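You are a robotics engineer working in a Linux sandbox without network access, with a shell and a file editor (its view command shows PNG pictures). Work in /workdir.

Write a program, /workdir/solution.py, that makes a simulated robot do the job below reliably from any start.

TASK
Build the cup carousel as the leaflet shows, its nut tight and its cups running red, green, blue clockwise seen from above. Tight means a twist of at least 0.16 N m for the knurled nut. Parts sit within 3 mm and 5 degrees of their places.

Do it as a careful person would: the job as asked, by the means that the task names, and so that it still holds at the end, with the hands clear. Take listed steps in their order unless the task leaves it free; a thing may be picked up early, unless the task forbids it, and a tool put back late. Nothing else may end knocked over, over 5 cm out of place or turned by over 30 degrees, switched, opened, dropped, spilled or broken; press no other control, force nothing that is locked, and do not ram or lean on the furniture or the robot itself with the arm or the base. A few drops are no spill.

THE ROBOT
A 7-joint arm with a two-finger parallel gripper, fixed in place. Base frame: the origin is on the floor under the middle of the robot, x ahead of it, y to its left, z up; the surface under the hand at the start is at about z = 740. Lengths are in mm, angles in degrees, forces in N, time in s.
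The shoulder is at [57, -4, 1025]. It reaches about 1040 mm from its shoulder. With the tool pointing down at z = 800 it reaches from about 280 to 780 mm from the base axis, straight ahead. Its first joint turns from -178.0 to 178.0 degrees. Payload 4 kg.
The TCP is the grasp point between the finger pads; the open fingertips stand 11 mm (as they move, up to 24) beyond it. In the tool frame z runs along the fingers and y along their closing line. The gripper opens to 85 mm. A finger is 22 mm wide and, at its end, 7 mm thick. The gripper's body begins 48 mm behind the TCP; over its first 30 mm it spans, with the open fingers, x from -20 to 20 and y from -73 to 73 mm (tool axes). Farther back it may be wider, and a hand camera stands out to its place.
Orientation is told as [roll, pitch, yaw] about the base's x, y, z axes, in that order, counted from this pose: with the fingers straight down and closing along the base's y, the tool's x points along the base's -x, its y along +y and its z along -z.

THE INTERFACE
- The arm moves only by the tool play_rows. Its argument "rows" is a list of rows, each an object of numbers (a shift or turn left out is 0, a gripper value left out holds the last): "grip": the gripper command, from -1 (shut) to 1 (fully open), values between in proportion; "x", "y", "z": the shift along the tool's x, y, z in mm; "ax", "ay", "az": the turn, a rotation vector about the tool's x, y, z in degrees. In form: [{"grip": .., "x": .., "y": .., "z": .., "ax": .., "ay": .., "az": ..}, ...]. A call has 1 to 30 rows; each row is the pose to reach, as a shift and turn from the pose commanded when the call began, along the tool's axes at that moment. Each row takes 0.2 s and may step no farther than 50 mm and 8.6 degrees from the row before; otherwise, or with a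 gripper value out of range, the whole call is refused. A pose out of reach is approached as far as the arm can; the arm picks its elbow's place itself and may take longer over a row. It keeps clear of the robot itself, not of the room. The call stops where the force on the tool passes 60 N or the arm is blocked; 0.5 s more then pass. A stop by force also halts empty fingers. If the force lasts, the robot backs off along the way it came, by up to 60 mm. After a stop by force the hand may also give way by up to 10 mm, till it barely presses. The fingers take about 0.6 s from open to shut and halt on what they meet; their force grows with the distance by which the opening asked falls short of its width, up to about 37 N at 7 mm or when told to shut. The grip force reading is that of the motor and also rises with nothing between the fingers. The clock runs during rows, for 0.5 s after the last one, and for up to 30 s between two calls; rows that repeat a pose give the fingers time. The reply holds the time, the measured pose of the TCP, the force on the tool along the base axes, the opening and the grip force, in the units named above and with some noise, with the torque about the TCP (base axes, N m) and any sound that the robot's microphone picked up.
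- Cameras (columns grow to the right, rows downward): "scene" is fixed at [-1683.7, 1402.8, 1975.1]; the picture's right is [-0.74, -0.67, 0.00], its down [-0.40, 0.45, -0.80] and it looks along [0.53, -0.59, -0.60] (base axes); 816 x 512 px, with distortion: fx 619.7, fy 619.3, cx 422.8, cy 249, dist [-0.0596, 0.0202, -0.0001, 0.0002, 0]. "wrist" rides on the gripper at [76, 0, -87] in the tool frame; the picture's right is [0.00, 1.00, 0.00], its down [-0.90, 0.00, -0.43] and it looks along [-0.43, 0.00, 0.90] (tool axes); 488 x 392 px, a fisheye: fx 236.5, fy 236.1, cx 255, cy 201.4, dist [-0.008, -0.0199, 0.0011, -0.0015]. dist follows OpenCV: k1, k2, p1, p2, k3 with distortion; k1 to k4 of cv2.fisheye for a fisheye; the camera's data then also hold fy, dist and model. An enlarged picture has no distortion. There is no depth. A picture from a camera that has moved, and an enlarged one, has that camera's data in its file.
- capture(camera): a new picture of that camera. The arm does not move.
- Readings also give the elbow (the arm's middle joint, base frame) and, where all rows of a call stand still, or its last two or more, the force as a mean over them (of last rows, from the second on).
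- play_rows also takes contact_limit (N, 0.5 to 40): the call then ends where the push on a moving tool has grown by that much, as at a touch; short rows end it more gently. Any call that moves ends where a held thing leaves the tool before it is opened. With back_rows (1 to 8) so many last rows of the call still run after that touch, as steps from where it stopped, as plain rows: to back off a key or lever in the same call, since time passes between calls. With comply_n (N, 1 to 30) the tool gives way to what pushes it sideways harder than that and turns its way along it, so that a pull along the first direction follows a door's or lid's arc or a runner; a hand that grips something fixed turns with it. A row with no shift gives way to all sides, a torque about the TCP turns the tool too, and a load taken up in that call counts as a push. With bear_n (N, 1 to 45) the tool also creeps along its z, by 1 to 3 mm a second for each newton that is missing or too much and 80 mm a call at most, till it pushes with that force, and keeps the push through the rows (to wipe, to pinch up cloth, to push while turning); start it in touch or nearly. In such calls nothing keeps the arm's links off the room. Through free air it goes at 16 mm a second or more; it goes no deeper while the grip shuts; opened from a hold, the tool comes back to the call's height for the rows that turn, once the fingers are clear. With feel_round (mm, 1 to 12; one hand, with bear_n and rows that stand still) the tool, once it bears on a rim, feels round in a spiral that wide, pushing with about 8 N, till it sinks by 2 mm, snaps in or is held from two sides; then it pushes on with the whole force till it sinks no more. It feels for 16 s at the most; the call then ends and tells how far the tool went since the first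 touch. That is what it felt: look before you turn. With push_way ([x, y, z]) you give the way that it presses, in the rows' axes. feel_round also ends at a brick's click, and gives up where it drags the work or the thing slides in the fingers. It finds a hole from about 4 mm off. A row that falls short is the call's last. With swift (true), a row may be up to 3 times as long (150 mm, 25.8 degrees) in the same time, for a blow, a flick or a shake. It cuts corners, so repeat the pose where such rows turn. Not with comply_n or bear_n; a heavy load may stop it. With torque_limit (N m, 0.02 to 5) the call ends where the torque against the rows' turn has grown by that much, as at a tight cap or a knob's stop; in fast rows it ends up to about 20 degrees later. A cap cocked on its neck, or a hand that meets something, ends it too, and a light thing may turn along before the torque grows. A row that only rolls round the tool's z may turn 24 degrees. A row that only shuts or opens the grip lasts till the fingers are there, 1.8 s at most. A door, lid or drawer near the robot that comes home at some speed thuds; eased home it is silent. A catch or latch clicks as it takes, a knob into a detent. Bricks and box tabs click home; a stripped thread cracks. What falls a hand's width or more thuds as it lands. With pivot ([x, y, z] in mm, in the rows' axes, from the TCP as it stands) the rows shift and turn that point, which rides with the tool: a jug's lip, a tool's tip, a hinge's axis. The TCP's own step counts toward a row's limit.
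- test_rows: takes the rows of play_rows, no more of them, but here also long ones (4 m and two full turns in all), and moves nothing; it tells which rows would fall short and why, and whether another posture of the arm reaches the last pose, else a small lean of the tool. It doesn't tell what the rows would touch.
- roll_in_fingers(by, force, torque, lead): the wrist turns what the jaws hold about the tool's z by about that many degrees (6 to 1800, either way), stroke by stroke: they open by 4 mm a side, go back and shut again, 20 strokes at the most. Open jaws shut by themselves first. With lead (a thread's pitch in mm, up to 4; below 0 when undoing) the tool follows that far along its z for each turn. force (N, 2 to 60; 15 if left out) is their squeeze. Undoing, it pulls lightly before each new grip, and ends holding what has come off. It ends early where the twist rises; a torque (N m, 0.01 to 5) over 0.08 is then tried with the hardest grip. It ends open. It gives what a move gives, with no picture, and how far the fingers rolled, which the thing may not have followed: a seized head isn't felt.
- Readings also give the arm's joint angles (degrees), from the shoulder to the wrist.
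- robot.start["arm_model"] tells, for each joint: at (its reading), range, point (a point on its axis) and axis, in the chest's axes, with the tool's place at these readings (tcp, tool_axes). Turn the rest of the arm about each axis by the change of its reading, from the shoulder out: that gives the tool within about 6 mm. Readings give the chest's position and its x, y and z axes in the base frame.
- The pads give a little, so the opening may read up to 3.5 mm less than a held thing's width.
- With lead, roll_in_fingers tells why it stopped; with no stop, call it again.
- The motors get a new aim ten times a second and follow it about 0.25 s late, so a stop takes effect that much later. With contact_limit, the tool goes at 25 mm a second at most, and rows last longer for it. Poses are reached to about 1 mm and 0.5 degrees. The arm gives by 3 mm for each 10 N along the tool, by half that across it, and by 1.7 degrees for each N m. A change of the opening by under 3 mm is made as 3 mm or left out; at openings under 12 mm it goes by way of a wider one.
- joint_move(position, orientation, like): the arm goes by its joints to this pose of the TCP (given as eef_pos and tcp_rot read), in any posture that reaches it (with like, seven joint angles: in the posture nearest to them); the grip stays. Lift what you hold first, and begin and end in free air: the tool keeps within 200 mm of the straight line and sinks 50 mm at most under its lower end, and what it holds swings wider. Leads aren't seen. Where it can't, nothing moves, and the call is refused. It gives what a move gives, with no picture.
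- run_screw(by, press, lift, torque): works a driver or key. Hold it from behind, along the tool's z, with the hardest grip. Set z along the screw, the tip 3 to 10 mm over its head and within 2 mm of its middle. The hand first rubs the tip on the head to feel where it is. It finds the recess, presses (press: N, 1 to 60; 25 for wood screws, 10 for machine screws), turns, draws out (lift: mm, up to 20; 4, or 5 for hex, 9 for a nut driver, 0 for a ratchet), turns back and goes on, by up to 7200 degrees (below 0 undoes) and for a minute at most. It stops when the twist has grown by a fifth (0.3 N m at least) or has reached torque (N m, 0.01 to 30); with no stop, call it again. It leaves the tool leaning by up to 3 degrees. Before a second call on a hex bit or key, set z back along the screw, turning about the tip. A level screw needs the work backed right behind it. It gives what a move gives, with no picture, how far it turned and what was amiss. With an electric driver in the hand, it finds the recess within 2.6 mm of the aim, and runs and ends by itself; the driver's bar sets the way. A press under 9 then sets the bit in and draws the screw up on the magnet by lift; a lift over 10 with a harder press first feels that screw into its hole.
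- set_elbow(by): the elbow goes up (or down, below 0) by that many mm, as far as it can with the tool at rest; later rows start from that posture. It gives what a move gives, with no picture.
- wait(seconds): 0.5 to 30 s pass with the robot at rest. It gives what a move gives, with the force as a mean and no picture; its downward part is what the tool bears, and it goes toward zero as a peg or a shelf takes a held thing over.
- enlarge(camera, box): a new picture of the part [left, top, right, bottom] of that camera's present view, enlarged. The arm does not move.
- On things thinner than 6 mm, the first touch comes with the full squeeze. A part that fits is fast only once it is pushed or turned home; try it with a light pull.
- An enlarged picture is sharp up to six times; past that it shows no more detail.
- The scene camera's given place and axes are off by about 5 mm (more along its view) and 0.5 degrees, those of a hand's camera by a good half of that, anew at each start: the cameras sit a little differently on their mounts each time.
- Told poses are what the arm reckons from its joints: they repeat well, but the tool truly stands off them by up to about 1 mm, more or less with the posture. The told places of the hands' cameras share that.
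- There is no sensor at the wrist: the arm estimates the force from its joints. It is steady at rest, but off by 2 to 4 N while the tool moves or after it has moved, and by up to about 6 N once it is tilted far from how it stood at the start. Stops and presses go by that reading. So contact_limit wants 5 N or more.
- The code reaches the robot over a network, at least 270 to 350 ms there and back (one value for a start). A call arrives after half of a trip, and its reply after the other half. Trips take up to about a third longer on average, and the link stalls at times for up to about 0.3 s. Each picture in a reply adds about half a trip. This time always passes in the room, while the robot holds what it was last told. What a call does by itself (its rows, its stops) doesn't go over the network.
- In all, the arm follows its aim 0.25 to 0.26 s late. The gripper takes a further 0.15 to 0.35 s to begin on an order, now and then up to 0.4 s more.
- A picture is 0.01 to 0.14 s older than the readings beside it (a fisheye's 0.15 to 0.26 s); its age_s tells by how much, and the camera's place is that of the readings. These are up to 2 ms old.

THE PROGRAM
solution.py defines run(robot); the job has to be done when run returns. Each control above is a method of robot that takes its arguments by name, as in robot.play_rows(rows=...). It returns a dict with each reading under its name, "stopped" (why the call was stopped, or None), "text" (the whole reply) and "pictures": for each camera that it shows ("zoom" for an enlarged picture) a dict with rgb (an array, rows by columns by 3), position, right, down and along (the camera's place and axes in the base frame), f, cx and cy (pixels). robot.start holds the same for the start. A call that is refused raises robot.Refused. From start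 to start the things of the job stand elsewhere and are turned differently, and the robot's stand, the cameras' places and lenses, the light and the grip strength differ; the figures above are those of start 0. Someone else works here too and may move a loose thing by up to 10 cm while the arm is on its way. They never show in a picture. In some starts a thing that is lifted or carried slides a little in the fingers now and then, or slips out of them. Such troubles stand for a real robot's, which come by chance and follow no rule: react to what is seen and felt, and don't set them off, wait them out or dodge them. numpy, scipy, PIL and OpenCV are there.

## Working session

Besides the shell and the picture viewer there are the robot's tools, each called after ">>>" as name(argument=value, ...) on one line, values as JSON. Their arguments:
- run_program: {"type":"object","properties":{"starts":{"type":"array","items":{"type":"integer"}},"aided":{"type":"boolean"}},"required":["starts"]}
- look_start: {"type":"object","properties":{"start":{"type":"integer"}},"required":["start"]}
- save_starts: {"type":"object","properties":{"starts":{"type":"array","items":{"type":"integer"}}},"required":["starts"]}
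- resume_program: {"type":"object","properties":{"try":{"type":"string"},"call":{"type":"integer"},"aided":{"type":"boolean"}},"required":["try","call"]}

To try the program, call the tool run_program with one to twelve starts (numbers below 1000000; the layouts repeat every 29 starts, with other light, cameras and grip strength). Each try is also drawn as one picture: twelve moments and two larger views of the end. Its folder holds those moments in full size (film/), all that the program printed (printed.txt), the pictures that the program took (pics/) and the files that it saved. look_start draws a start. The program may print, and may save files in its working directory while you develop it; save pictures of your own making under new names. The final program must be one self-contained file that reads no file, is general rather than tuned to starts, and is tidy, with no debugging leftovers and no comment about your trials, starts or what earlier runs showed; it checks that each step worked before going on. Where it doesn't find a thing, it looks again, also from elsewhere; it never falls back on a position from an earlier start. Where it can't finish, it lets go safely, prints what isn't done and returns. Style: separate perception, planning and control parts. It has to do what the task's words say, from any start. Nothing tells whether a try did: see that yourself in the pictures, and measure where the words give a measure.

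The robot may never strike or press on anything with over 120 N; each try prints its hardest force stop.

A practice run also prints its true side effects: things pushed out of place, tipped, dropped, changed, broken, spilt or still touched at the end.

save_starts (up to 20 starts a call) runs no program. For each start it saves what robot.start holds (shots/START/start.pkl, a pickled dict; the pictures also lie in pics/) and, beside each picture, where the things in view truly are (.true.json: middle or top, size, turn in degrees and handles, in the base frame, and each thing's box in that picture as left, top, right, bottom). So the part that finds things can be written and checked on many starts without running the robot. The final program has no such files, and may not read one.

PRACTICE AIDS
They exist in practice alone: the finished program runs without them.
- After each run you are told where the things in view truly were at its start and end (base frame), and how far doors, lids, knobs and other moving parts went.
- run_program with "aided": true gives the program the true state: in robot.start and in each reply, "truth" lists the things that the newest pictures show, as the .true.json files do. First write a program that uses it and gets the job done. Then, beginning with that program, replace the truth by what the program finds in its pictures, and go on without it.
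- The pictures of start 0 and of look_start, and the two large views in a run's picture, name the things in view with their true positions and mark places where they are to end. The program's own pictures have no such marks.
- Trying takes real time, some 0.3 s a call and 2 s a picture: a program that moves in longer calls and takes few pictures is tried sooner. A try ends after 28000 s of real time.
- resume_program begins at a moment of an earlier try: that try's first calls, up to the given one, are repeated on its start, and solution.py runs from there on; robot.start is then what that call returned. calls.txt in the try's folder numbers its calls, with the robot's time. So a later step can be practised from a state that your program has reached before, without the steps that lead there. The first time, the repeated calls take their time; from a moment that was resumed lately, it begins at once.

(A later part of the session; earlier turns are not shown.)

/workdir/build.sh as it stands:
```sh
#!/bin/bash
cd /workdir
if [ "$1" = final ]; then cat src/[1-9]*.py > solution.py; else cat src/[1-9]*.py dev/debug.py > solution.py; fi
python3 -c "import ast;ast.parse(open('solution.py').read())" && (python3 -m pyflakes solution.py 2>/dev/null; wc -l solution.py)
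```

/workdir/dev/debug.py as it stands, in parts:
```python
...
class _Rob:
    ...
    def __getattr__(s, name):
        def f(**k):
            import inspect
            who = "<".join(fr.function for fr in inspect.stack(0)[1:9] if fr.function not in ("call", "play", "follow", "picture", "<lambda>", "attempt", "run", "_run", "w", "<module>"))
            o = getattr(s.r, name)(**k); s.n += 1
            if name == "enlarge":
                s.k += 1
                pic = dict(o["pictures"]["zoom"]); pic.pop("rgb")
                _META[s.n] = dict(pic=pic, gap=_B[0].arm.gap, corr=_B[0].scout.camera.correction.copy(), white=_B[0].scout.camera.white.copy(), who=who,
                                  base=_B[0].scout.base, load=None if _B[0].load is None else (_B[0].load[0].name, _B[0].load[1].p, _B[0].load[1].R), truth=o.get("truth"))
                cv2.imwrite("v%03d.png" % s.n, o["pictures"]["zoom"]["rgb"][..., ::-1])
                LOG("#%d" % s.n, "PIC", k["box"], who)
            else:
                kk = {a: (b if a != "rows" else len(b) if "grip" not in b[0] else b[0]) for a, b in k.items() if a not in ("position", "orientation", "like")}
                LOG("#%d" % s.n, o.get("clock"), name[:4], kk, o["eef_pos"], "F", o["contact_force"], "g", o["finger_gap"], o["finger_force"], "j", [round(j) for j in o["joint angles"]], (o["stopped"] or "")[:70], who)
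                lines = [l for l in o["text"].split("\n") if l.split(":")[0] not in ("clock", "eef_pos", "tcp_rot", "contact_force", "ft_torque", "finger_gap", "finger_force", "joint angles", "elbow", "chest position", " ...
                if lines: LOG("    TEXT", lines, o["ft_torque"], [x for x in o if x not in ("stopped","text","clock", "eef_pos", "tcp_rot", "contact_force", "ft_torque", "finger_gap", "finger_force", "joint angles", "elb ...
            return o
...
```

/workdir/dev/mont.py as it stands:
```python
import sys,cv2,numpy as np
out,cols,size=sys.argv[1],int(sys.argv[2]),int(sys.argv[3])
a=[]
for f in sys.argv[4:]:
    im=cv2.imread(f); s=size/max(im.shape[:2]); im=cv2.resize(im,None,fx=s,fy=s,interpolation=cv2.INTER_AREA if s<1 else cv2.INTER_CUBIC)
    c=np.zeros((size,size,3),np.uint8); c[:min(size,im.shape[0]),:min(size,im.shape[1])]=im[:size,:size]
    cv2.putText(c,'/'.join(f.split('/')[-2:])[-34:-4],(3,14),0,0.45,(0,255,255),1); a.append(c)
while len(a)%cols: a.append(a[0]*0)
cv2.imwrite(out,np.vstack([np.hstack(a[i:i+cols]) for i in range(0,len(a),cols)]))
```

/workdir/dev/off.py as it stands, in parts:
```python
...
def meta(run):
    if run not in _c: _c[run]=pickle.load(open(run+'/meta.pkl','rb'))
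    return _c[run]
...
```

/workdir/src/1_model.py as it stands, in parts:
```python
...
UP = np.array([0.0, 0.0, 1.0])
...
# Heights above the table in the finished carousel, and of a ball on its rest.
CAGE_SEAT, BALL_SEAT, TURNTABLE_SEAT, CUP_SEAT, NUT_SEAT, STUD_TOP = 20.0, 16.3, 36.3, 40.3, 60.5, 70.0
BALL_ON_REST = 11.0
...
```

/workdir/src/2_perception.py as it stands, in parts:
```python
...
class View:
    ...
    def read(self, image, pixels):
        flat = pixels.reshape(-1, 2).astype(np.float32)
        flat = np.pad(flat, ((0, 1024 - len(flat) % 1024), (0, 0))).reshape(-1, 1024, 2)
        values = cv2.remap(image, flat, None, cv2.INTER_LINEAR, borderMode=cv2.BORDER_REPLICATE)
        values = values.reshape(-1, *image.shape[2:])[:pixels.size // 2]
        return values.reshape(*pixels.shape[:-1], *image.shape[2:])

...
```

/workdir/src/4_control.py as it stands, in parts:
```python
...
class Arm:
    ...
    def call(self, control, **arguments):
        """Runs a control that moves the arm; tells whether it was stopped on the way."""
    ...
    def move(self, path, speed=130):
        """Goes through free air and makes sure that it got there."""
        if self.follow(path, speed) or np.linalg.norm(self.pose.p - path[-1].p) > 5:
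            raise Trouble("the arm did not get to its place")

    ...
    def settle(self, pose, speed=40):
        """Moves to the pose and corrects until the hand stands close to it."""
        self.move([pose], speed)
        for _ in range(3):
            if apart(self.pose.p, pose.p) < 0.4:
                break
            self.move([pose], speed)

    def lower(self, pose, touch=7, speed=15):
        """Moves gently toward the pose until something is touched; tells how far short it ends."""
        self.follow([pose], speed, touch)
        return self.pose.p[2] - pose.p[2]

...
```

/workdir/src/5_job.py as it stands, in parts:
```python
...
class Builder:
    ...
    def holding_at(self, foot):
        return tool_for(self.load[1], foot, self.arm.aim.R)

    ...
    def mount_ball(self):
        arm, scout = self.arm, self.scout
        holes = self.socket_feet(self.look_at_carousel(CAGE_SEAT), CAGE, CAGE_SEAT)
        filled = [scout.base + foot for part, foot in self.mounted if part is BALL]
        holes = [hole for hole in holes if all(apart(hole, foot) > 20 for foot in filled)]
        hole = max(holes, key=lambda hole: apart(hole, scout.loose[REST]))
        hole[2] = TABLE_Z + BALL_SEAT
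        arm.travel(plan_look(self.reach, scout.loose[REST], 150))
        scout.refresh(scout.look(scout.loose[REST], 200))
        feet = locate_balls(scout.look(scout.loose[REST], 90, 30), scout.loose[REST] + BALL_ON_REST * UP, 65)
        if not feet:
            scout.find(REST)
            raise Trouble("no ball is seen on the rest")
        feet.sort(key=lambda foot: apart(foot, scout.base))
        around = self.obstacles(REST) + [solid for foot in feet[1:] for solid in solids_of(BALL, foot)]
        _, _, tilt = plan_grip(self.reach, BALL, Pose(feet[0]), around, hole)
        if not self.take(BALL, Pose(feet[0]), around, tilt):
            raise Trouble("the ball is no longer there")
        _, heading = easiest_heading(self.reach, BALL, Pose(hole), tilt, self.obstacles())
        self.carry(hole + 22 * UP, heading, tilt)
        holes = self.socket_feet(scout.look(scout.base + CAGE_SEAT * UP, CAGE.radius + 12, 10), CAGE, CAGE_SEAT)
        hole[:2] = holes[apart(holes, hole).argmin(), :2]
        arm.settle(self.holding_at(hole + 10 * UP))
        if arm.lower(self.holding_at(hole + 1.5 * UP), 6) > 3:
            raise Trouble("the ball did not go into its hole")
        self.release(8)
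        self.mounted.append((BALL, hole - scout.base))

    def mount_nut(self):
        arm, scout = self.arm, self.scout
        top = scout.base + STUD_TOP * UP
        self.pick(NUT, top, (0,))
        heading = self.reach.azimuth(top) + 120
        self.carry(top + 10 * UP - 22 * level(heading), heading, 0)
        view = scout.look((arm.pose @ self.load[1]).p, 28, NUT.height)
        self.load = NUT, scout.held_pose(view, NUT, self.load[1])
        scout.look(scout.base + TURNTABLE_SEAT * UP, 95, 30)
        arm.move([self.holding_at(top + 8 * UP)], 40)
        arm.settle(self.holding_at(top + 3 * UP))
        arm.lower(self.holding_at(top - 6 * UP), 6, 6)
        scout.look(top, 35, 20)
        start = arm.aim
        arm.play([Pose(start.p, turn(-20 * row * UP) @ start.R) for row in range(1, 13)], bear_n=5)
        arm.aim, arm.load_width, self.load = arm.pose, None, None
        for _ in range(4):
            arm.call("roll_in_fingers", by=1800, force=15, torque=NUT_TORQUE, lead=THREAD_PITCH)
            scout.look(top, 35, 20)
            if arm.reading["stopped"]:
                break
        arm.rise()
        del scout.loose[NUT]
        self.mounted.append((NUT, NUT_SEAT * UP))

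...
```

```bash
cd /workdir; awk '/===== the nut/,/===== the green/' runs/012_start0/log.txt | cut -c1-330 | grep -v "mean force"
```

```text
===== the nut
    plan_grip ('nut', [9.4, 53.0, 0.0])
#191 380.7 play {'rows': {'grip': 1.0}} [577.6, 318.9, 915.8] F [0.7, 1.5, 0.8] g 85.3 0.1 j [28, 47, -7, 60, 5, 74, -3]  set_gap<pick<mount_nut<_battempt
#192 384.2 play {'rows': 13} [299.6, 318.7, 861.1] F [0.7, 0.8, 1.2] g 85.3 0.0 j [43, 27, -14, 111, 10, 43, -10]  move<travel<pick<mount_nut
#193 PIC [119, 19, 391, 291] look<pick<mount_nut<_battempt
    best_place ('ball rest', [344.0, 402.0])
    best_place ('nut', [299.0, 317.0])
    best_place ('blue cup', [431.0, 258.0])
#194 PIC [210, 139, 297, 224] look<pick<mount_nut<_battempt
    fit r14 n3 [298.79, 316.43, 740.0] lean 0.0 d=[-0.23, -0.09, 0.0] q=0.89
#195 387.6 play {'rows': {'grip': 0.0235294117647058}} [299.7, 318.9, 861.3] F [0.6, 0.9, 1.4] g 43.5 0.2 j [43, 27, -14, 111, 10, 43, -10]  set_gap<take<pick<mount_nut<_battempt
#196 389.1 play {'rows': 3} [298.5, 316.7, 817.4] F [0.7, 0.1, 0.9] g 43.5 0.0 j [44, 32, -13, 114, 11, 35, -11]  move<travel<take<pick<mount_nut
#197 390.9 play {'rows': 4} [298.9, 317.1, 793.7] F [0.2, 0.6, 2.5] g 43.5 0.0 j [45, 35, -12, 115, 12, 31, -12]  move<take<pick<mount_nut
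#198 PIC [207, 172, 303, 264] look<take<pick<mount_nut<_battempt
    fit r14 n3 [298.87, 316.42, 740.0] lean 0.0 d=[-0.17, -0.26, 0.0] q=0.93
#199 393.0 play {'rows': 3} [299.0, 317.2, 793.8] F [0.2, 0.9, 2.7] g 43.5 0.1 j [45, 35, -12, 115, 12, 31, -12]  move<take<pick<mount_nut
#200 395.3 play {'rows': 7, 'contact_limit': 7} [299.1, 316.1, 767.2] F [1.0, 2.4, 0.9] g 43.5 0.1 j [46, 38, -10, 116, 14, 27, -13]  lower<take<pick<mount_nut
#201 397.3 play {'rows': {'grip': -1.0}} [299.1, 316.2, 767.3] F [0.9, 2.4, 0.9] g 29.9 37.0 j [46, 38, -10, 116, 14, 27, -13]  set_gap<grasp<take<pick<mount_nut
    plan_carry [[299, 316, 38], [350, 359, 38], [400, 390, 38], [450, 369, 34], [499, 349, 52], [548, 329, 77], [597, 308, 80]]
#202 399.5 play {'rows': 6} [299.5, 316.2, 805.2] F [-1.1, 0.5, -1.3] g 29.9 36.4 j [44, 33, -12, 114, 12, 33, -11]  move<carry<mount_nut
#203 405.8 play {'rows': 27} [596.7, 308.7, 847.8] F [-0.6, 1.5, -1.0] g 29.9 36.6 j [14, 58, -38, 60, 33, 72, 103]  move<carry<mount_nut
#204 PIC [199, 189, 309, 291] look<mount_nut<_battempt
    fit r14 n3 [597.18, 308.97, 820.04] lean 0.2 d=[0.78, -0.14, -0.6] q=0.92
    fit r14 n3 [597.2, 308.97, 820.02] lean 0.2 d=[0.79, -0.15, 2.38] q=0.92
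    fit r14 n3 [592.54, 314.24, 820.92] lean 15.5 d=[-3.87, 5.13, 6.28] q=0.33
#205 PIC [119, 27, 391, 299] look<mount_nut<_battempt
#206 408.7 play {'rows': 4} [577.0, 318.5, 846.6] F [0.3, 1.2, -0.8] g 29.9 37.0 j [15, 56, -38, 64, 33, 70, 100]  move<mount_nut<_battempt
#207 410.3 play {'rows': 3} [576.8, 318.8, 841.2] F [0.8, 1.5, 0.7] g 29.9 36.4 j [15, 57, -38, 64, 33, 69, 100]  move<settle<mount_nut
#208 412.4 play {'rows': 9, 'contact_limit': 6} [577.4, 318.9, 836.5] F [0.5, 0.6, 1.7] g 29.9 37.3 j [15, 57, -38, 64, 34, 69, 100] stopped in row 6: the force on the tool changed by as much as was aske lower<mount_nut<_battempt
#209 PIC [184, 178, 324, 304] look<mount_nut<_battempt
#210 420.1 play {'rows': 12, 'bear_n': 5} [577.7, 318.6, 836.0] F [-0.8, -0.9, 4.4] g 29.9 36.4 j [41, 52, 19, 67, -17, 64, -109]  mount_nut<_battempt
#211 480.3 roll {'by': 1800, 'force': 15, 'torque': 0.3, 'lead': 1.25} [577.9, 318.7, 834.3] F [0.1, 0.0, -0.2] g 44.9 0.1 j [48, 54, 35, 67, -30, 68, -162]  mount_nut<_battempt
#212 PIC [183, 178, 325, 307] look<mount_nut<_battempt
#213 540.3 roll {'by': 1800, 'force': 15, 'torque': 0.3, 'lead': 1.25} [577.6, 318.7, 832.6] F [0.7, 0.8, -1.2] g 44.9 0.1 j [47, 55, 35, 66, -30, 68, -161]  mount_nut<_battempt
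#214 PIC [182, 180, 325, 309] look<mount_nut<_battempt
#215 592.7 roll {'by': 1800, 'force': 15, 'torque': 0.3, 'lead': 1.25} [577.6, 318.6, 831.3] F [0.4, 0.8, -0.6] g 44.5 0.0 j [29, 52, -5, 66, 3, 63, -13] the twist at the wrist rose to the torque asked for mount_nut<_battempt
#216 PIC [181, 180, 328, 310] look<mount_nut<_battempt
#217 595.3 play {'rows': 5} [577.7, 318.6, 879.4] F [0.4, 1.5, -1.8] g 44.5 0.0 j [29, 49, -5, 62, 3, 69, -13]  move<rise<mount_nut
===== the red cup
#218 597.0 play {'rows': 4} [577.6, 318.6, 916.7] F [1.8, 0.4, -2.0] g 44.5 0.0 j [28, 47, -7, 59, 6, 74, -3]  move<travel<look_at_carousel<mount_cup
#219 599.0 play {'rows': {'grip': 1.0}} [577.6, 318.5, 916.3] F [1.7, 0.2, -2.1] g 85.3 0.0 j [28, 47, -7, 59, 6, 74, -3]  set_gap<look_at_carousel<mount_cup<_battempt
#220 PIC [147, 63, 360, 266] look<look_at_carousel<mount_cup<_battempt
    fit r84 n1 [577.49, 318.6, 776.3] lean 0.0 d=[-0.21, -0.05, 0.0] q=1.00
    fit r84 n4 [577.38, 318.59, 776.3] lean 0.0 d=[-0.11, -0.0, 0.0] q=0.93
    plan_grip ('red cup', [1.7, -26.6, 8.0])
#221 601.0 play {'rows': {'grip': 1.0}} [577.6, 318.5, 916.4] F [1.5, 0.5, -2.1] g 85.3 0.0 j [28, 47, -7, 59, 6, 74, -3]  set_gap<pick<mount_cup<_battempt
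#222 604.4 play {'rows': 13} [467.6, 144.3, 883.5] F [0.8, 2.4, 0.2] g 85.3 0.1 j [32, 25, 11, 109, 2, 41, -50]  move<travel<pick<mount_cup
#223 PIC [118, 25, 390, 297] look<pick<mount_cup<_battempt
    best_place ('red cup', [477.0, 140.0])
    best_place ('green cup', [567.0, 88.0])
#224 PIC [204, 136, 305, 236] look<pick<mount_cup<_battempt
    fit r20 n2 [477.12, 139.73, 740.0] lean 0.0 d=[0.3, -0.09, 0.0] q=1.00
#225 607.3 play {'rows': {'grip': 0.2705882352941176}} [467.7, 144.4, 883.2] F [0.4, 2.3, 0.1] g 54.1 0.1 j [32, 25, 11, 109, 2, 41, -50]  set_gap<take<pick<mount_cup
#226 608.8 play {'rows': 3} [473.4, 141.6, 847.7] F [-1.0, -0.3, -0.2] g 54.1 0.1 j [30, 29, 10, 111, 1, 35, -49]  move<travel<take<pick<mount_cup
#227 610.6 play {'rows': 4} [472.4, 142.4, 822.2] F [-0.9, 1.0, 1.0] g 54.1 0.1 j [30, 32, 10, 112, 1, 31, -49]  move<take<pick<mount_cup
#228 PIC [198, 158, 311, 273] look<take<pick<mount_cup
    fit r20 n2 [477.04, 139.6, 740.0] lean 0.0 d=[0.15, -0.06, 0.0] q=1.00
#229 612.6 play {'rows': 3} [472.8, 142.3, 823.0] F [0.1, 1.8, 0.8] g 54.1 0.1 j [30, 32, 10, 112, 1, 31, -49]  move<take<pick<mount_cup
#230 615.5 play {'rows': 10, 'contact_limit': 7} [476.8, 138.8, 785.7] F [0.6, 0.3, -0.3] g 54.1 0.0 j [29, 37, 10, 113, 0, 26, -48]  lower<take<pick<mount_cup
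#231 617.0 play {'rows': {'grip': -0.17647058823529416}} [476.9, 138.9, 786.0] F [0.6, 0.2, -0.2] g 39.1 17.7 j [29, 37, 10, 113, 0, 26, -48]  set_gap<grasp<take<pick<mount_cup
    plan_carry [[477, 139, 9], [510, 162, 20], [543, 184, 8], [576, 207, 52], [609, 229, 52], [623, 269, 52], [633, 313, 58]]
#232 618.6 play {'rows': 3} [477.7, 139.5, 794.3] F [-1.4, 0.7, 0.7] g 39.1 17.5 j [29, 36, 10, 113, 1, 27, -48]  move<carry<mount_cup
#233 623.9 play {'rows': 22} [633.1, 313.0, 843.4] F [-0.5, -0.1, -0.3] g 39.1 17.7 j [24, 52, -9, 64, 9, 57, -6]  move<carry<mount_cup
#234 PIC [188, 179, 321, 314] look<mount_cup<_battempt
    fit r20 n2 [633.66, 313.32, 797.09] lean 0.9 d=[0.54, 0.33, -0.03] q=0.87
    fit r20 n2 [633.67, 313.36, 797.06] lean 0.9 d=[0.56, 0.38, 2.93] q=0.87
    fit r20 n2 [633.69, 312.93, 797.3] lean 0.7 d=[0.57, -0.05, 6.17] q=0.90
#235 PIC [108, 150, 334, 347] look<mount_cup<_battempt
    fit r84 n1 [579.26, 318.42, 776.3] lean 0.0 d=[1.56, -0.23, 0.0] q=0.67
    fit r84 n4 [579.38, 318.4, 776.3] lean 0.0 d=[0.12, -0.01, 0.0] q=0.49
#236 626.6 play {'rows': 3} [634.7, 313.4, 834.0] F [-0.2, 1.3, -1.0] g 39.1 17.6 j [24, 53, -10, 64, 9, 56, -5]  move<settle<mount_cup
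#237 628.1 play {'rows': 3} [635.5, 312.7, 834.2] F [-0.7, 0.5, -1.3] g 39.1 17.3 j [24, 53, -9, 64, 9, 57, -5]  move<settle<mount_cup
#238 629.5 play {'rows': 3} [634.9, 313.0, 833.9] F [0.6, 0.5, 0.2] g 39.1 17.8 j [24, 53, -9, 64, 9, 56, -6]  move<settle<mount_cup
#239 632.5 play {'rows': 8, 'contact_limit': 6} [634.9, 313.7, 827.0] F [-1.3, 2.1, 1.6] g 39.1 17.8 j [24, 54, -9, 64, 9, 56, -6] stopped in row 8: the force on the tool changed by as much as was aske lower<mount_cup
#240 634.0 play {'rows': {'grip': 0.22352941176470598}} [634.8, 313.7, 826.1] F [0.3, 0.5, 0.2] g 51.7 0.1 j [24, 54, -9, 64, 9, 56, -6]  set_gap<release<mount_cup<_battempt
#241 636.1 play {'rows': 6} [632.5, 312.7, 871.0] F [-1.2, 0.2, -0.8] g 51.7 0.1 j [24, 51, -10, 62, 9, 61, -5]  move<release<mount_cup
===== the green cup
```

View /workdir/runs/012_start0/film.png

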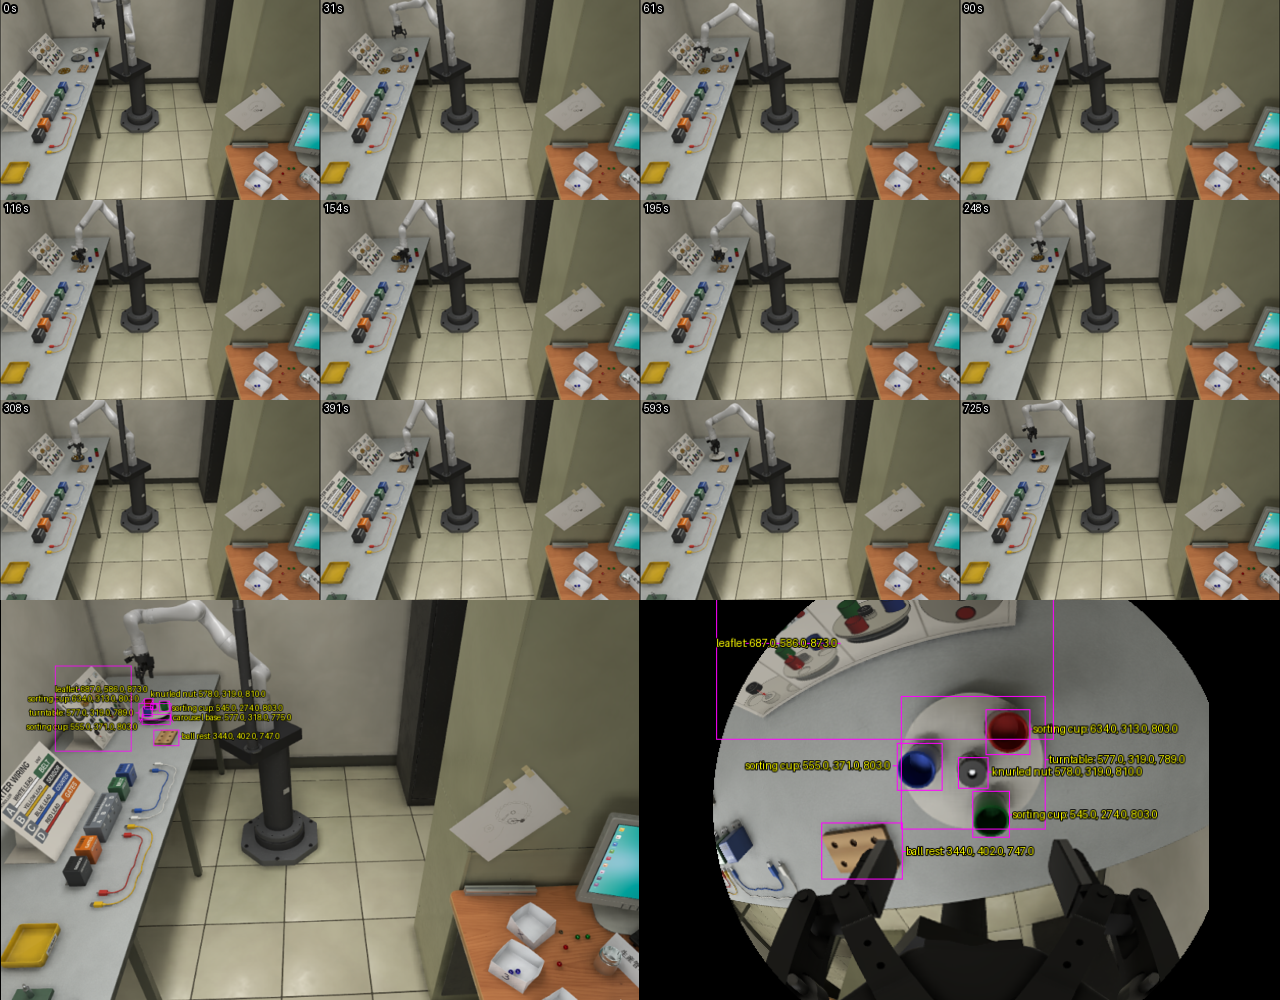

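```bash
cd /workdir && grep -A1 " roll " runs/012_start*/log.txt | cut -c1-420; awk '/===== ball 6/,/===== the nut/' runs/012_start1/log.txt | cut -c1-200 | grep -v "mean force"; python3 - <<'EOF'
import sys; sys.path.insert(0,'dev')
from off import *
for run in ('runs/012_start0','runs/012_start1'):
    M=meta(run)['meta']
    for k,m in M.items():
        if 'turntable' in str(m['load']) or (m['load'] is None and 'mount_nut' in m['who']):
            print(k,[(t['name'][-6:],t['centre'],t['foot_top_z']) for t in m['truth'] if any(w in t['name'] for w in ('nut','cage','turnt','bearing'))])
EOF
python3 dev/mont.py /tmp/m.png 4 380 runs/012_start0/v{204,205,209,212,214,216,234,235}.png $(grep "PIC.*carousel<mount_ball" runs/012_start1/log.txt | sed 's/#\([0-9]*\).*/\1/' | tail -4 | xargs printf "runs/012_start1/v%03d.png ")
```

```text
runs/012_start0/log.txt:#211 480.3 roll {'by': 1800, 'force': 15, 'torque': 0.3, 'lead': 1.25} [577.9, 318.7, 834.3] F [0.1, 0.0, -0.2] g 44.9 0.1 j [48, 54, 35, 67, -30, 68, -162]  mount_nut<_battempt
runs/012_start0/log.txt-    TEXT ['mean force: [0.17, 0.02, -1.21]', 'fingers rolled: 780.0', 'strokes: 5'] [0.01, -0.04, -0.05] ['mean force', 'fingers rolled', 'strokes']
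--
runs/012_start0/log.txt:#213 540.3 roll {'by': 1800, 'force': 15, 'torque': 0.3, 'lead': 1.25} [577.6, 318.7, 832.6] F [0.7, 0.8, -1.2] g 44.9 0.1 j [47, 55, 35, 66, -30, 68, -161]  mount_nut<_battempt
runs/012_start0/log.txt-    TEXT ['mean force: [0.61, 0.66, -1.3]', 'fingers rolled: 720.0', 'strokes: 5'] [-0.15, 0.24, 0.01] ['mean force', 'fingers rolled', 'strokes']
--
runs/012_start0/log.txt:#215 592.7 roll {'by': 1800, 'force': 15, 'torque': 0.3, 'lead': 1.25} [577.6, 318.6, 831.3] F [0.4, 0.8, -0.6] g 44.5 0.0 j [29, 52, -5, 66, 3, 63, -13] the twist at the wrist rose to the torque asked for mount_nut<_battempt
runs/012_start0/log.txt-    TEXT ['mean force: [0.25, 0.8, -0.57]', 'fingers rolled: 399.0', 'strokes: 5', 'stopped: the twist at the wrist rose to the torque asked for'] [-0.23, 0.07, -0.08] ['mean force', 'fingers rolled', 'strokes']
--
runs/012_start1/log.txt:#216 476.9 roll {'by': 1800, 'force': 15, 'torque': 0.3, 'lead': 1.25} [557.2, 304.0, 835.2] F [1.5, 0.2, -1.1] g 44.8 0.0 j [50, 51, 36, 75, -31, 63, -169]  mount_nut<_battempt
runs/012_start1/log.txt-    TEXT ['mean force: [1.95, 0.07, -1.55]', 'fingers rolled: 790.0', 'strokes: 5'] [-0.04, 0.33, -0.18] ['mean force', 'fingers rolled', 'strokes']
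--
runs/012_start1/log.txt:#218 550.7 roll {'by': 1800, 'force': 15, 'torque': 0.3, 'lead': 1.25} [558.0, 303.8, 833.0] F [-0.4, 1.4, -0.7] g 44.8 0.0 j [51, 52, 39, 75, -33, 64, -168]  mount_nut<_battempt
runs/012_start1/log.txt-    TEXT ['mean force: [-0.25, 1.5, -0.8]', 'fingers rolled: 900.0', 'strokes: 6'] [-0.37, -0.01, -0.08] ['mean force', 'fingers rolled', 'strokes']
--
runs/012_start1/log.txt:#220 590.0 roll {'by': 1800, 'force': 15, 'torque': 0.3, 'lead': 1.25} [557.9, 303.5, 832.8] F [1.2, 1.5, -1.2] g 44.8 0.1 j [28, 48, -6, 74, 5, 57, -12] the twist at the wrist rose to the torque asked for mount_nut<_battempt
runs/012_start1/log.txt-    TEXT ['mean force: [1.1, 1.54, -1.21]', 'fingers rolled: 229.0', 'strokes: 4', 'stopped: the twist at the wrist rose to the torque asked for'] [-0.31, 0.25, -0.24] ['mean force', 'fingers rolled', 'strokes']
===== ball 6
#147 287.3 play {'rows': 14} [558.6, 303.5, 899.5] F [0.8, 1.3, -2.5] g 28.3 0.0 j [17, 48, -30, 67, 23, 71, -15]  move<travel<look_at_carousel<mount_ball
#148 289.1 play {'rows': {'grip': 1.0}} [558.7, 303.5, 899.7] F [0.7, 1.3, -2.4] g 84.7 0.1 j [17, 48, -30, 67, 23, 71, -15]  set_gap<look_at_carousel<mount_ball<_battempt
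#149 PIC [148, 65, 361, 267] look<look_at_carousel<mount_ball<_battempt
    fit r59 n1 [558.25, 303.87, 760.0] lean 0.0 d=[0.27, 0.46, 0.0] q=0.99
    fit r59 n7 [558.17, 303.85, 760.0] lean 0.0 d=[-0.08, -0.02, 0.0] q=0.74
#150 292.5 play {'rows': 10} [329.1, 279.5, 889.8] F [2.3, 1.1, -0.9] g 84.7 0.1 j [18, 27, -38, 110, 22, 50, -22]  move<travel<mount_ball
#151 PIC [118, 15, 390, 287] look<mount_ball<_battempt
    best_place ('ball rest', [329.0, 279.0])
    best_place ('nut', [487.0, 146.0])
    best_place ('green cup', [433.0, 227.0])
    best_place ('blue cup', [229.0, 426.0])
#152 PIC [161, 80, 349, 259] look<mount_ball<_battempt
    plan_grip ('ball', [5.9, 112.9, 0.0])
#153 295.7 play {'rows': {'grip': -0.19999999999999996}} [329.2, 279.5, 889.6] F [2.3, 1.1, -0.9] g 34.4 0.1 j [18, 28, -38, 110, 22, 50, -22]  set_gap<take<mount_ball<_battempt
#154 299.8 play {'rows': 16} [282.8, 294.9, 834.3] F [1.1, 0.1, 0.7] g 34.0 0.0 j [17, 38, -52, 117, 42, 46, 18]  move<travel<take<mount_ball
#155 301.5 play {'rows': 4} [282.8, 293.9, 808.9] F [1.6, 1.6, 1.0] g 34.0 0.1 j [20, 40, -48, 118, 46, 42, 16]  move<take<mount_ball
#156 PIC [215, 176, 296, 258] look<take<mount_ball<_battempt
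#157 303.5 play {'rows': 3} [283.5, 294.7, 809.3] F [1.2, 1.5, 0.4] g 34.0 0.1 j [20, 40, -48, 118, 46, 42, 16]  move<take<mount_ball
#158 305.9 play {'rows': 8, 'contact_limit': 7} [282.8, 294.3, 781.2] F [1.0, 1.7, 0.1] g 34.0 0.0 j [22, 43, -44, 119, 50, 38, 12]  lower<take<mount_ball
#159 307.4 play {'rows': {'grip': -1.0}} [282.9, 294.3, 781.3] F [0.7, 1.0, -0.7] g 19.9 30.0 j [22, 43, -44, 120, 50, 37, 12]  set_gap<grasp<take<mount_ball<_battempt
    plan_carry [[283, 294, 38], [321, 362, 38], [359, 410, 8], [399, 382, 8], [438, 354, 8], [478, 326, 32], [517, 298, 38]]
#160 309.4 play {'rows': 5} [283.0, 294.6, 808.3] F [0.7, 0.3, -2.0] g 19.9 30.5 j [20, 40, -48, 118, 46, 42, 16]  move<carry<mount_ball
#161 313.4 play {'rows': 16} [387.9, 390.0, 778.8] F [-1.7, 1.9, -1.9] g 19.9 30.5 j [32, 50, -30, 92, 31, 46, -26]  move<carry<mount_ball
#162 317.4 play {'rows': 16} [517.1, 298.9, 808.3] F [0.6, 2.3, -1.7] g 19.9 29.3 j [26, 47, -12, 83, 12, 51, -69]  move<carry<mount_ball
#163 PIC [107, 45, 339, 271] look<mount_ball<_battempt
    fit r59 n1 [557.94, 303.84, 760.0] lean 0.0 d=[-0.05, 0.43, 0.0] q=0.93
    fit r59 n7 [557.89, 303.86, 760.0] lean 0.0 d=[-0.04, 0.03, 0.0] q=0.74
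#164 319.5 play {'rows': 3} [516.2, 299.9, 796.0] F [2.2, 0.9, -0.2] g 19.9 29.9 j [27, 48, -12, 83, 12, 50, -69]  move<settle<mount_ball
#165 320.9 play {'rows': 3} [517.2, 299.4, 797.5] F [1.6, 1.1, -0.8] g 19.9 29.9 j [26, 48, -12, 83, 12, 50, -69]  move<settle<mount_ball
#166 322.4 play {'rows': 3} [516.2, 300.0, 796.3] F [1.9, 0.7, -0.8] g 19.9 29.5 j [26, 48, -12, 83, 12, 50, -69]  move<settle<mount_ball
#167 323.8 play {'rows': 3} [516.3, 300.0, 796.3] F [2.1, 0.6, -0.6] g 19.9 29.9 j [27, 48, -12, 83, 12, 50, -69]  move<settle<mount_ball
#168 325.5 play {'rows': 4, 'contact_limit': 6} [516.6, 299.1, 789.8] F [0.3, 0.4, 3.3] g 19.9 30.0 j [27, 49, -12, 84, 12, 49, -69]  lower<mount_ball<_battempt
#169 326.9 play {'rows': {'grip': -0.3411764705882353}} [516.6, 298.7, 789.3] F [0.5, -0.3, 2.6] g 28.3 0.0 j [27, 48, -12, 84, 12, 49, -69]  set_gap<release<mount_ball<_battempt
#170 329.0 play {'rows': 6} [516.6, 299.3, 833.7] F [2.0, 1.1, -2.9] g 28.3 0.0 j [26, 45, -12, 82, 11, 55, -68]  move<release<mount_ball
===== the turntable
    plan_grip ('turntable', [1.5, 14.4, 15.0])
#171 331.2 play {'rows': {'grip': 1.0}} [516.5, 299.2, 833.3] F [2.0, 1.1, -2.9] g 85.1 0.1 j [26, 45, -12, 82, 11, 55, -68]  set_gap<pick<mount_disc<_battempt
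#172 334.7 play {'rows': 13} [715.3, 168.3, 873.9] F [-0.7, 2.2, -0.1] g 85.1 0.1 j [4, 50, -22, 66, 22, 52, -13]  move<travel<pick<mount_disc
#173 PIC [117, 39, 389, 311] look<pick<mount_disc<_battempt
    best_place ('turntable', [745.0, 174.0])
#174 PIC [144, 73, 363, 291] look<pick<mount_disc<_battempt
    fit r84 n3 [745.13, 173.71, 740.0] lean 0.0 d=[-0.26, 0.29, 0.0] q=0.99
#175 337.5 play {'rows': {'grip': 0.12941176470588234}} [715.1, 168.5, 874.0] F [-0.7, 2.2, -0.1] g 48.1 0.1 j [4, 50, -22, 66, 22, 52, -13]  set_gap<take<pick<mount_disc
#176 339.3 play {'rows': 5} [738.3, 172.1, 826.7] F [-0.3, 1.6, -0.3] g 48.1 0.1 j [5, 56, -21, 63, 23, 50, -13]  move<travel<take<pick<mount_disc
#177 341.0 play {'rows': 4} [738.4, 171.8, 802.5] F [0.5, 0.7, 0.8] g 48.1 0.0 j [5, 58, -20, 64, 23, 47, -14]  move<take<pick<mount_disc
#178 PIC [118, 72, 390, 344] look<take<pick<mount_disc
    fit r84 n3 [745.42, 173.68, 740.0] lean 0.0 d=[0.48, 0.15, 0.0] q=0.93
#179 343.0 play {'rows': 3} [738.4, 171.8, 802.8] F [0.5, 0.7, 0.7] g 48.1 0.0 j [5, 58, -20, 64, 23, 47, -14]  move<take<pick<mount_disc
#180 345.5 play {'rows': 8, 'contact_limit': 7} [745.6, 174.4, 775.8] F [-0.7, 1.3, 0.7] g 48.1 0.0 j [6, 61, -19, 62, 24, 45, -14]  lower<take<pick<mount_disc
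#181 346.9 play {'rows': {'grip': -1.0}} [746.0, 174.2, 776.8] F [-0.4, 1.7, 1.7] g 33.6 30.2 j [5, 61, -21, 63, 25, 45, -15]  set_gap<grasp<take<pick<mount_disc
    plan_carry [[745, 174, 8], [695, 168, 8], [648, 168, 24], [610, 192, 43], [572, 217, 77], [533, 241, 77], [495, 265, 80]]
#182 348.5 play {'rows': 3} [745.7, 174.2, 784.5] F [-0.3, 1.3, -4.2] g 33.6 30.0 j [5, 60, -21, 62, 25, 46, -15]  move<carry<mount_disc
#183 354.1 play {'rows': 24} [495.6, 264.8, 856.4] F [1.3, 0.0, -3.7] g 33.6 30.0 j [15, 33, -23, 106, 26, 30, -23]  move<carry<mount_disc
#184 PIC [122, 64, 387, 336] mount_disc<_battempt
    fit r84 n3 [495.45, 264.54, 818.21] lean 2.3 d=[0.62, 0.15, -1.65] q=0.86
    fit r84 n3 [495.45, 264.54, 818.18] lean 2.3 d=[0.62, 0.14, 1.33] q=0.87
    fit r84 n3 [495.45, 264.54, 818.18] lean 2.3 d=[0.62, 0.15, 4.32] q=0.86
    fit r72 n1 [558.14, 303.61, 740.0] lean 0.0 d=[0.15, 0.2, 0.0] q=1.00
#185 357.2 play {'rows': 8} [559.2, 303.9, 856.7] F [-0.5, 1.4, -4.9] g 33.6 29.7 j [16, 42, -25, 88, 26, 42, -20]  move<mount_disc
#186 358.6 play {'rows': 3} [559.8, 304.5, 851.4] F [-0.8, 1.5, -3.8] g 33.6 30.0 j [16, 43, -25, 88, 26, 42, -20]  move<settle<mount_disc
#187 362.5 play {'rows': 15, 'contact_limit': 9} [559.4, 304.4, 813.6] F [-0.7, 1.4, 0.9] g 33.6 29.6 j [17, 46, -23, 90, 28, 36, -22]  lower<mount_disc
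#188 364.1 play {'rows': {'grip': 0.08235294117647052}} [559.5, 304.4, 813.8] F [0.1, 1.7, -1.0] g 46.4 0.0 j [17, 46, -23, 90, 28, 37, -22]  set_gap<release<mount_disc<_battempt
#189 366.2 play {'rows': 6} [555.1, 302.4, 856.6] F [-1.3, 0.7, -3.1] g 46.4 0.1 j [16, 42, -25, 89, 25, 42, -20]  move<release<mount_disc
#190 367.9 play {'rows': 4} [557.4, 303.1, 916.4] F [1.4, 1.1, -0.9] g 46.4 0.1 j [22, 45, -20, 67, 14, 71, -9]  move<travel<look_at_carousel<mount_disc
#191 369.6 play {'rows': {'grip': 1.0}} [557.5, 303.0, 916.2] F [1.4, 1.2, -1.0] g 85.1 0.2 j [22, 45, -20, 67, 15, 71, -9]  set_gap<look_at_carousel<mount_disc<_battempt
#192 PIC [148, 64, 361, 267] look<look_at_carousel<mount_disc<_battempt
    fit r84 n1 [558.14, 303.14, 776.3] lean 0.0 d=[0.01, -0.48, 0.0] q=0.81
    fit r84 n4 [557.82, 303.22, 776.3] lean 0.0 d=[-0.32, 0.09, 0.0] q=0.84
===== the nut
182 [('l cage', [578.0, 319.0, 768.0], [760.0, 776.0]), ('g ball', [536.0, 322.0, 767.0], [755.0, 779.0]), ('g ball', [554.0, 285.0, 767.0], [757.0, 777.0]), ('g ball', [595.0, 281.0, 767.0], [755.0, 779.0]), ('g ball', [560.0, 357.0, 767.0], [755.0, 779.0]), ('g ball', [602.0, 353.0, 767.0], [755.0, 779.0]), ('g ball', [620.0, 315.0, 767.0], [754.0, 780.0]), ('ntable', [515.0, 280.0, 831.0], [818.0, 844.0]), ('ed nut', [299.0, 316.0, 748.0], [740.0, 756.0])]
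193 [('l cage', [578.0, 319.0, 768.0], [760.0, 776.0]), ('g ball', [536.0, 322.0, 767.0], [755.0, 779.0]), ('g ball', [554.0, 285.0, 767.0], [757.0, 777.0]), ('g ball', [595.0, 281.0, 767.0], [755.0, 779.0]), ('g ball', [560.0, 357.0, 767.0], [755.0, 779.0]), ('g ball', [602.0, 353.0, 767.0], [756.0, 778.0]), ('g ball', [620.0, 315.0, 767.0], [754.0, 780.0]), ('ntable', [578.0, 319.0, 789.0], [777.0, 801.0]), ('ed nut', [299.0, 316.0, 748.0], [740.0, 756.0])]
194 [('l cage', [578.0, 319.0, 768.0], [760.0, 776.0]), ('g ball', [536.0, 322.0, 767.0], [755.0, 779.0]), ('g ball', [554.0, 285.0, 767.0], [757.0, 777.0]), ('g ball', [595.0, 281.0, 767.0], [755.0, 779.0]), ('g ball', [560.0, 357.0, 767.0], [755.0, 779.0]), ('g ball', [602.0, 353.0, 767.0], [756.0, 778.0]), ('g ball', [620.0, 315.0, 767.0], [754.0, 780.0]), ('ntable', [578.0, 319.0, 789.0], [777.0, 801.0]), ('ed nut', [299.0, 316.0, 748.0], [740.0, 756.0])]
198 [('l cage', [578.0, 319.0, 768.0], [760.0, 776.0]), ('g ball', [536.0, 322.0, 767.0], [755.0, 779.0]), ('g ball', [554.0, 285.0, 767.0], [757.0, 777.0]), ('g ball', [595.0, 281.0, 767.0], [755.0, 779.0]), ('g ball', [560.0, 357.0, 767.0], [755.0, 779.0]), ('g ball', [602.0, 353.0, 767.0], [756.0, 778.0]), ('g ball', [620.0, 315.0, 767.0], [754.0, 780.0]), ('ntable', [578.0, 319.0, 789.0], [777.0, 801.0]), ('ed nut', [299.0, 316.0, 748.0], [740.0, 756.0])]
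212 [('l cage', [578.0, 319.0, 768.0], [760.0, 776.0]), ('g ball', [536.0, 322.0, 767.0], [755.0, 779.0]), ('g ball', [553.0, 285.0, 767.0], [756.0, 777.0]), ('g ball', [595.0, 281.0, 767.0], [755.0, 779.0]), ('g ball', [560.0, 357.0, 767.0], [756.0, 778.0]), ('g ball', [602.0, 353.0, 767.0], [755.0, 779.0]), ('g ball', [620.0, 315.0, 767.0], [754.0, 780.0]), ('ntable', [577.0, 319.0, 789.0], [777.0, 801.0]), ('ed nut', [578.0, 319.0, 814.0], [806.0, 822.0])]
214 [('l cage', [578.0, 319.0, 768.0], [760.0, 776.0]), ('g ball', [536.0, 322.0, 767.0], [755.0, 779.0]), ('g ball', [553.0, 285.0, 767.0], [756.0, 777.0]), ('g ball', [595.0, 281.0, 767.0], [755.0, 779.0]), ('g ball', [560.0, 357.0, 767.0], [756.0, 778.0]), ('g ball', [602.0, 353.0, 767.0], [755.0, 779.0]), ('g ball', [620.0, 315.0, 767.0], [754.0, 780.0]), ('ntable', [577.0, 319.0, 789.0], [777.0, 801.0]), ('ed nut', [578.0, 319.0, 811.0], [803.0, 819.0])]
216 [('l cage', [578.0, 319.0, 768.0], [760.0, 776.0]), ('g ball', [536.0, 322.0, 767.0], [755.0, 779.0]), ('g ball', [553.0, 285.0, 767.0], [756.0, 777.0]), ('g ball', [595.0, 281.0, 767.0], [755.0, 779.0]), ('g ball', [560.0, 357.0, 767.0], [756.0, 778.0]), ('g ball', [602.0, 353.0, 767.0], [755.0, 779.0]), ('g ball', [620.0, 315.0, 767.0], [754.0, 780.0]), ('ntable', [577.0, 319.0, 789.0], [777.0, 801.0]), ('ed nut', [578.0, 319.0, 810.0], [802.0, 818.0])]
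184 [('l cage', [558.0, 305.0, 768.0], [760.0, 776.0]), ('g ball', [516.0, 301.0, 767.0], [756.0, 778.0]), ('g ball', [533.0, 338.0, 767.0], [756.0, 778.0]), ('g ball', [575.0, 343.0, 767.0], [755.0, 779.0]), ('g ball', [541.0, 266.0, 767.0], [754.0, 780.0]), ('g ball', [583.0, 271.0, 767.0], [756.0, 778.0]), ('g ball', [599.0, 310.0, 767.0], [755.0, 779.0]), ('ntable', [495.0, 265.0, 832.0], [819.0, 844.0]), ('ed nut', [487.0, 146.0, 748.0], [740.0, 756.0])]
195 [('l cage', [558.0, 305.0, 768.0], [760.0, 776.0]), ('g ball', [516.0, 300.0, 767.0], [756.0, 778.0]), ('g ball', [533.0, 338.0, 767.0], [756.0, 778.0]), ('g ball', [576.0, 343.0, 767.0], [755.0, 779.0]), ('g ball', [541.0, 266.0, 767.0], [754.0, 780.0]), ('g ball', [583.0, 271.0, 767.0], [756.0, 778.0]), ('g ball', [600.0, 309.0, 767.0], [755.0, 779.0]), ('ntable', [558.0, 304.0, 789.0], [777.0, 801.0]), ('ed nut', [487.0, 146.0, 748.0], [740.0, 756.0])]
196 [('l cage', [558.0, 305.0, 768.0], [760.0, 776.0]), ('g ball', [516.0, 300.0, 767.0], [756.0, 778.0]), ('g ball', [533.0, 338.0, 767.0], [756.0, 778.0]), ('g ball', [576.0, 343.0, 767.0], [755.0, 779.0]), ('g ball', [541.0, 266.0, 767.0], [754.0, 780.0]), ('g ball', [583.0, 271.0, 767.0], [756.0, 778.0]), ('g ball', [600.0, 309.0, 767.0], [755.0, 779.0]), ('ntable', [558.0, 304.0, 789.0], [777.0, 801.0]), ('ed nut', [487.0, 146.0, 748.0], [740.0, 756.0])]
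200 [('l cage', [558.0, 305.0, 768.0], [760.0, 776.0]), ('g ball', [516.0, 300.0, 767.0], [756.0, 778.0]), ('g ball', [533.0, 338.0, 767.0], [756.0, 778.0]), ('g ball', [576.0, 343.0, 767.0], [755.0, 779.0]), ('g ball', [541.0, 266.0, 767.0], [754.0, 780.0]), ('g ball', [583.0, 271.0, 767.0], [756.0, 778.0]), ('g ball', [600.0, 309.0, 767.0], [755.0, 779.0]), ('ntable', [558.0, 304.0, 789.0], [777.0, 801.0]), ('ed nut', [487.0, 146.0, 748.0], [740.0, 756.0])]
217 [('l cage', [558.0, 304.0, 768.0], [760.0, 776.0]), ('g ball', [516.0, 300.0, 767.0], [756.0, 778.0]), ('g ball', [533.0, 338.0, 767.0], [756.0, 778.0]), ('g ball', [575.0, 343.0, 767.0], [755.0, 779.0]), ('g ball', [541.0, 266.0, 767.0], [754.0, 780.0]), ('g ball', [583.0, 271.0, 767.0], [756.0, 778.0]), ('g ball', [600.0, 309.0, 767.0], [755.0, 779.0]), ('ntable', [558.0, 304.0, 789.0], [777.0, 801.0]), ('ed nut', [558.0, 304.0, 814.0], [806.0, 822.0])]
219 [('l cage', [558.0, 304.0, 768.0], [760.0, 776.0]), ('g ball', [516.0, 300.0, 767.0], [756.0, 778.0]), ('g ball', [533.0, 338.0, 767.0], [756.0, 778.0]), ('g ball', [575.0, 343.0, 767.0], [755.0, 779.0]), ('g ball', [541.0, 266.0, 767.0], [754.0, 780.0]), ('g ball', [583.0, 271.0, 767.0], [756.0, 778.0]), ('g ball', [600.0, 309.0, 767.0], [755.0, 779.0]), ('ntable', [558.0, 304.0, 789.0], [777.0, 801.0]), ('ed nut', [558.0, 304.0, 811.0], [803.0, 819.0])]
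221 [('l cage', [558.0, 304.0, 768.0], [760.0, 776.0]), ('g ball', [516.0, 300.0, 767.0], [756.0, 778.0]), ('g ball', [533.0, 338.0, 767.0], [756.0, 778.0]), ('g ball', [575.0, 343.0, 767.0], [755.0, 779.0]), ('g ball', [541.0, 266.0, 767.0], [754.0, 780.0]), ('g ball', [583.0, 271.0, 767.0], [756.0, 778.0]), ('g ball', [600.0, 309.0, 767.0], [755.0, 779.0]), ('ntable', [558.0, 304.0, 789.0], [777.0, 801.0]), ('ed nut', [558.0, 304.0, 810.0], [802.0, 818.0])]
```

View /tmp/m.png

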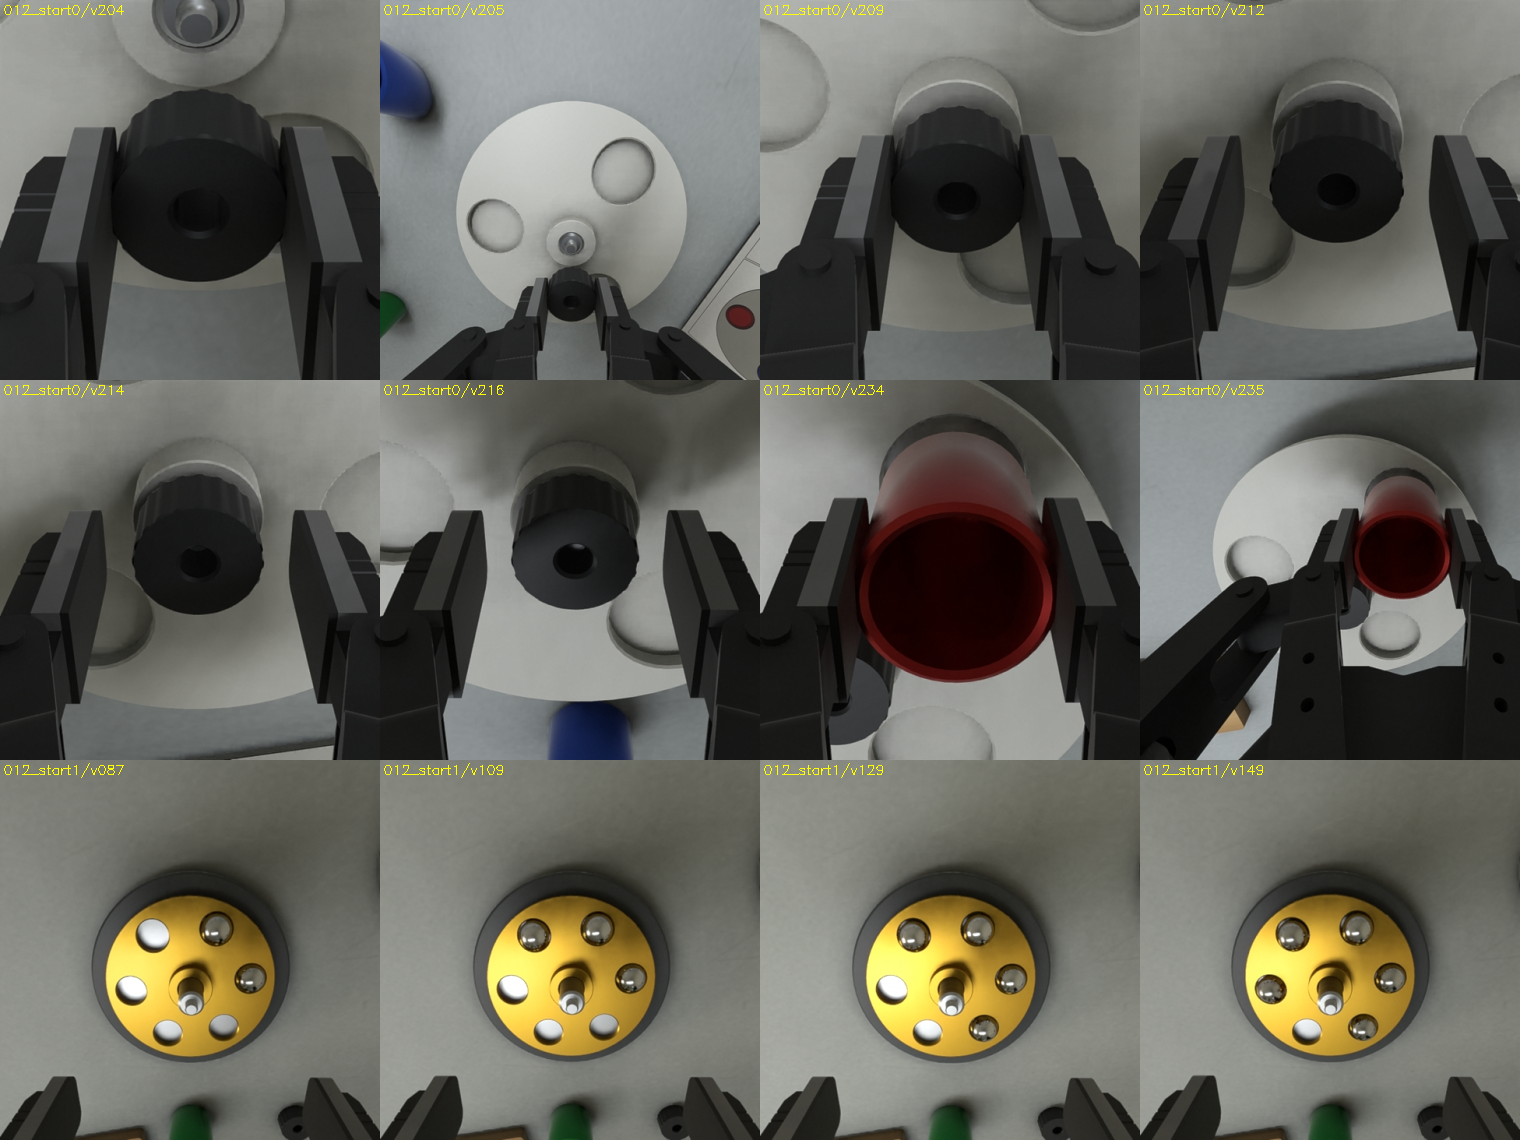

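```bash
cd /workdir && python3 - <<'EOF'
p='src/1_model.py'; s=open(p).read()
s=s.replace("= 20.0, 16.3, 36.3, 40.3, 60.5, 70.0","= 20.0, 17.0, 37.0, 40.7, 62.0, 70.0")
open(p,'w').write(s)
p='src/5_job.py'; s=open(p).read()
s=s.replace("arm.lower(self.holding_at(hole + 1.5 * UP), 6)","arm.lower(self.holding_at(hole + 3 * UP), 6)")
s=s.replace('''        arm.settle(self.holding_at(hole + 10 * UP))''','''        arm.move([self.holding_at(hole + 12 * UP)], 40)''')
s=s.replace("for _ in range(4):\n            arm.call(\"roll","for _ in range(6):\n            arm.call(\"roll")
open(p,'w').write(s)
p='dev/debug.py'; s=open(p).read()
s=s.replace('''"elbow", "chest position", "chest axes", "joints allow a turn about the tool's z of") and''','''"elbow", "mean force", "chest position", "chest axes", "joints allow a turn about the tool's z of") and''')
i=s.index(", o[\"ft_torque\"], [x for"); j=s.index("\n",i)
s=s[:i]+', o["ft_torque"])'+s[j:]
open(p,'w').write(s)
EOF
./build.sh
```

```text
1308 solution.py
```

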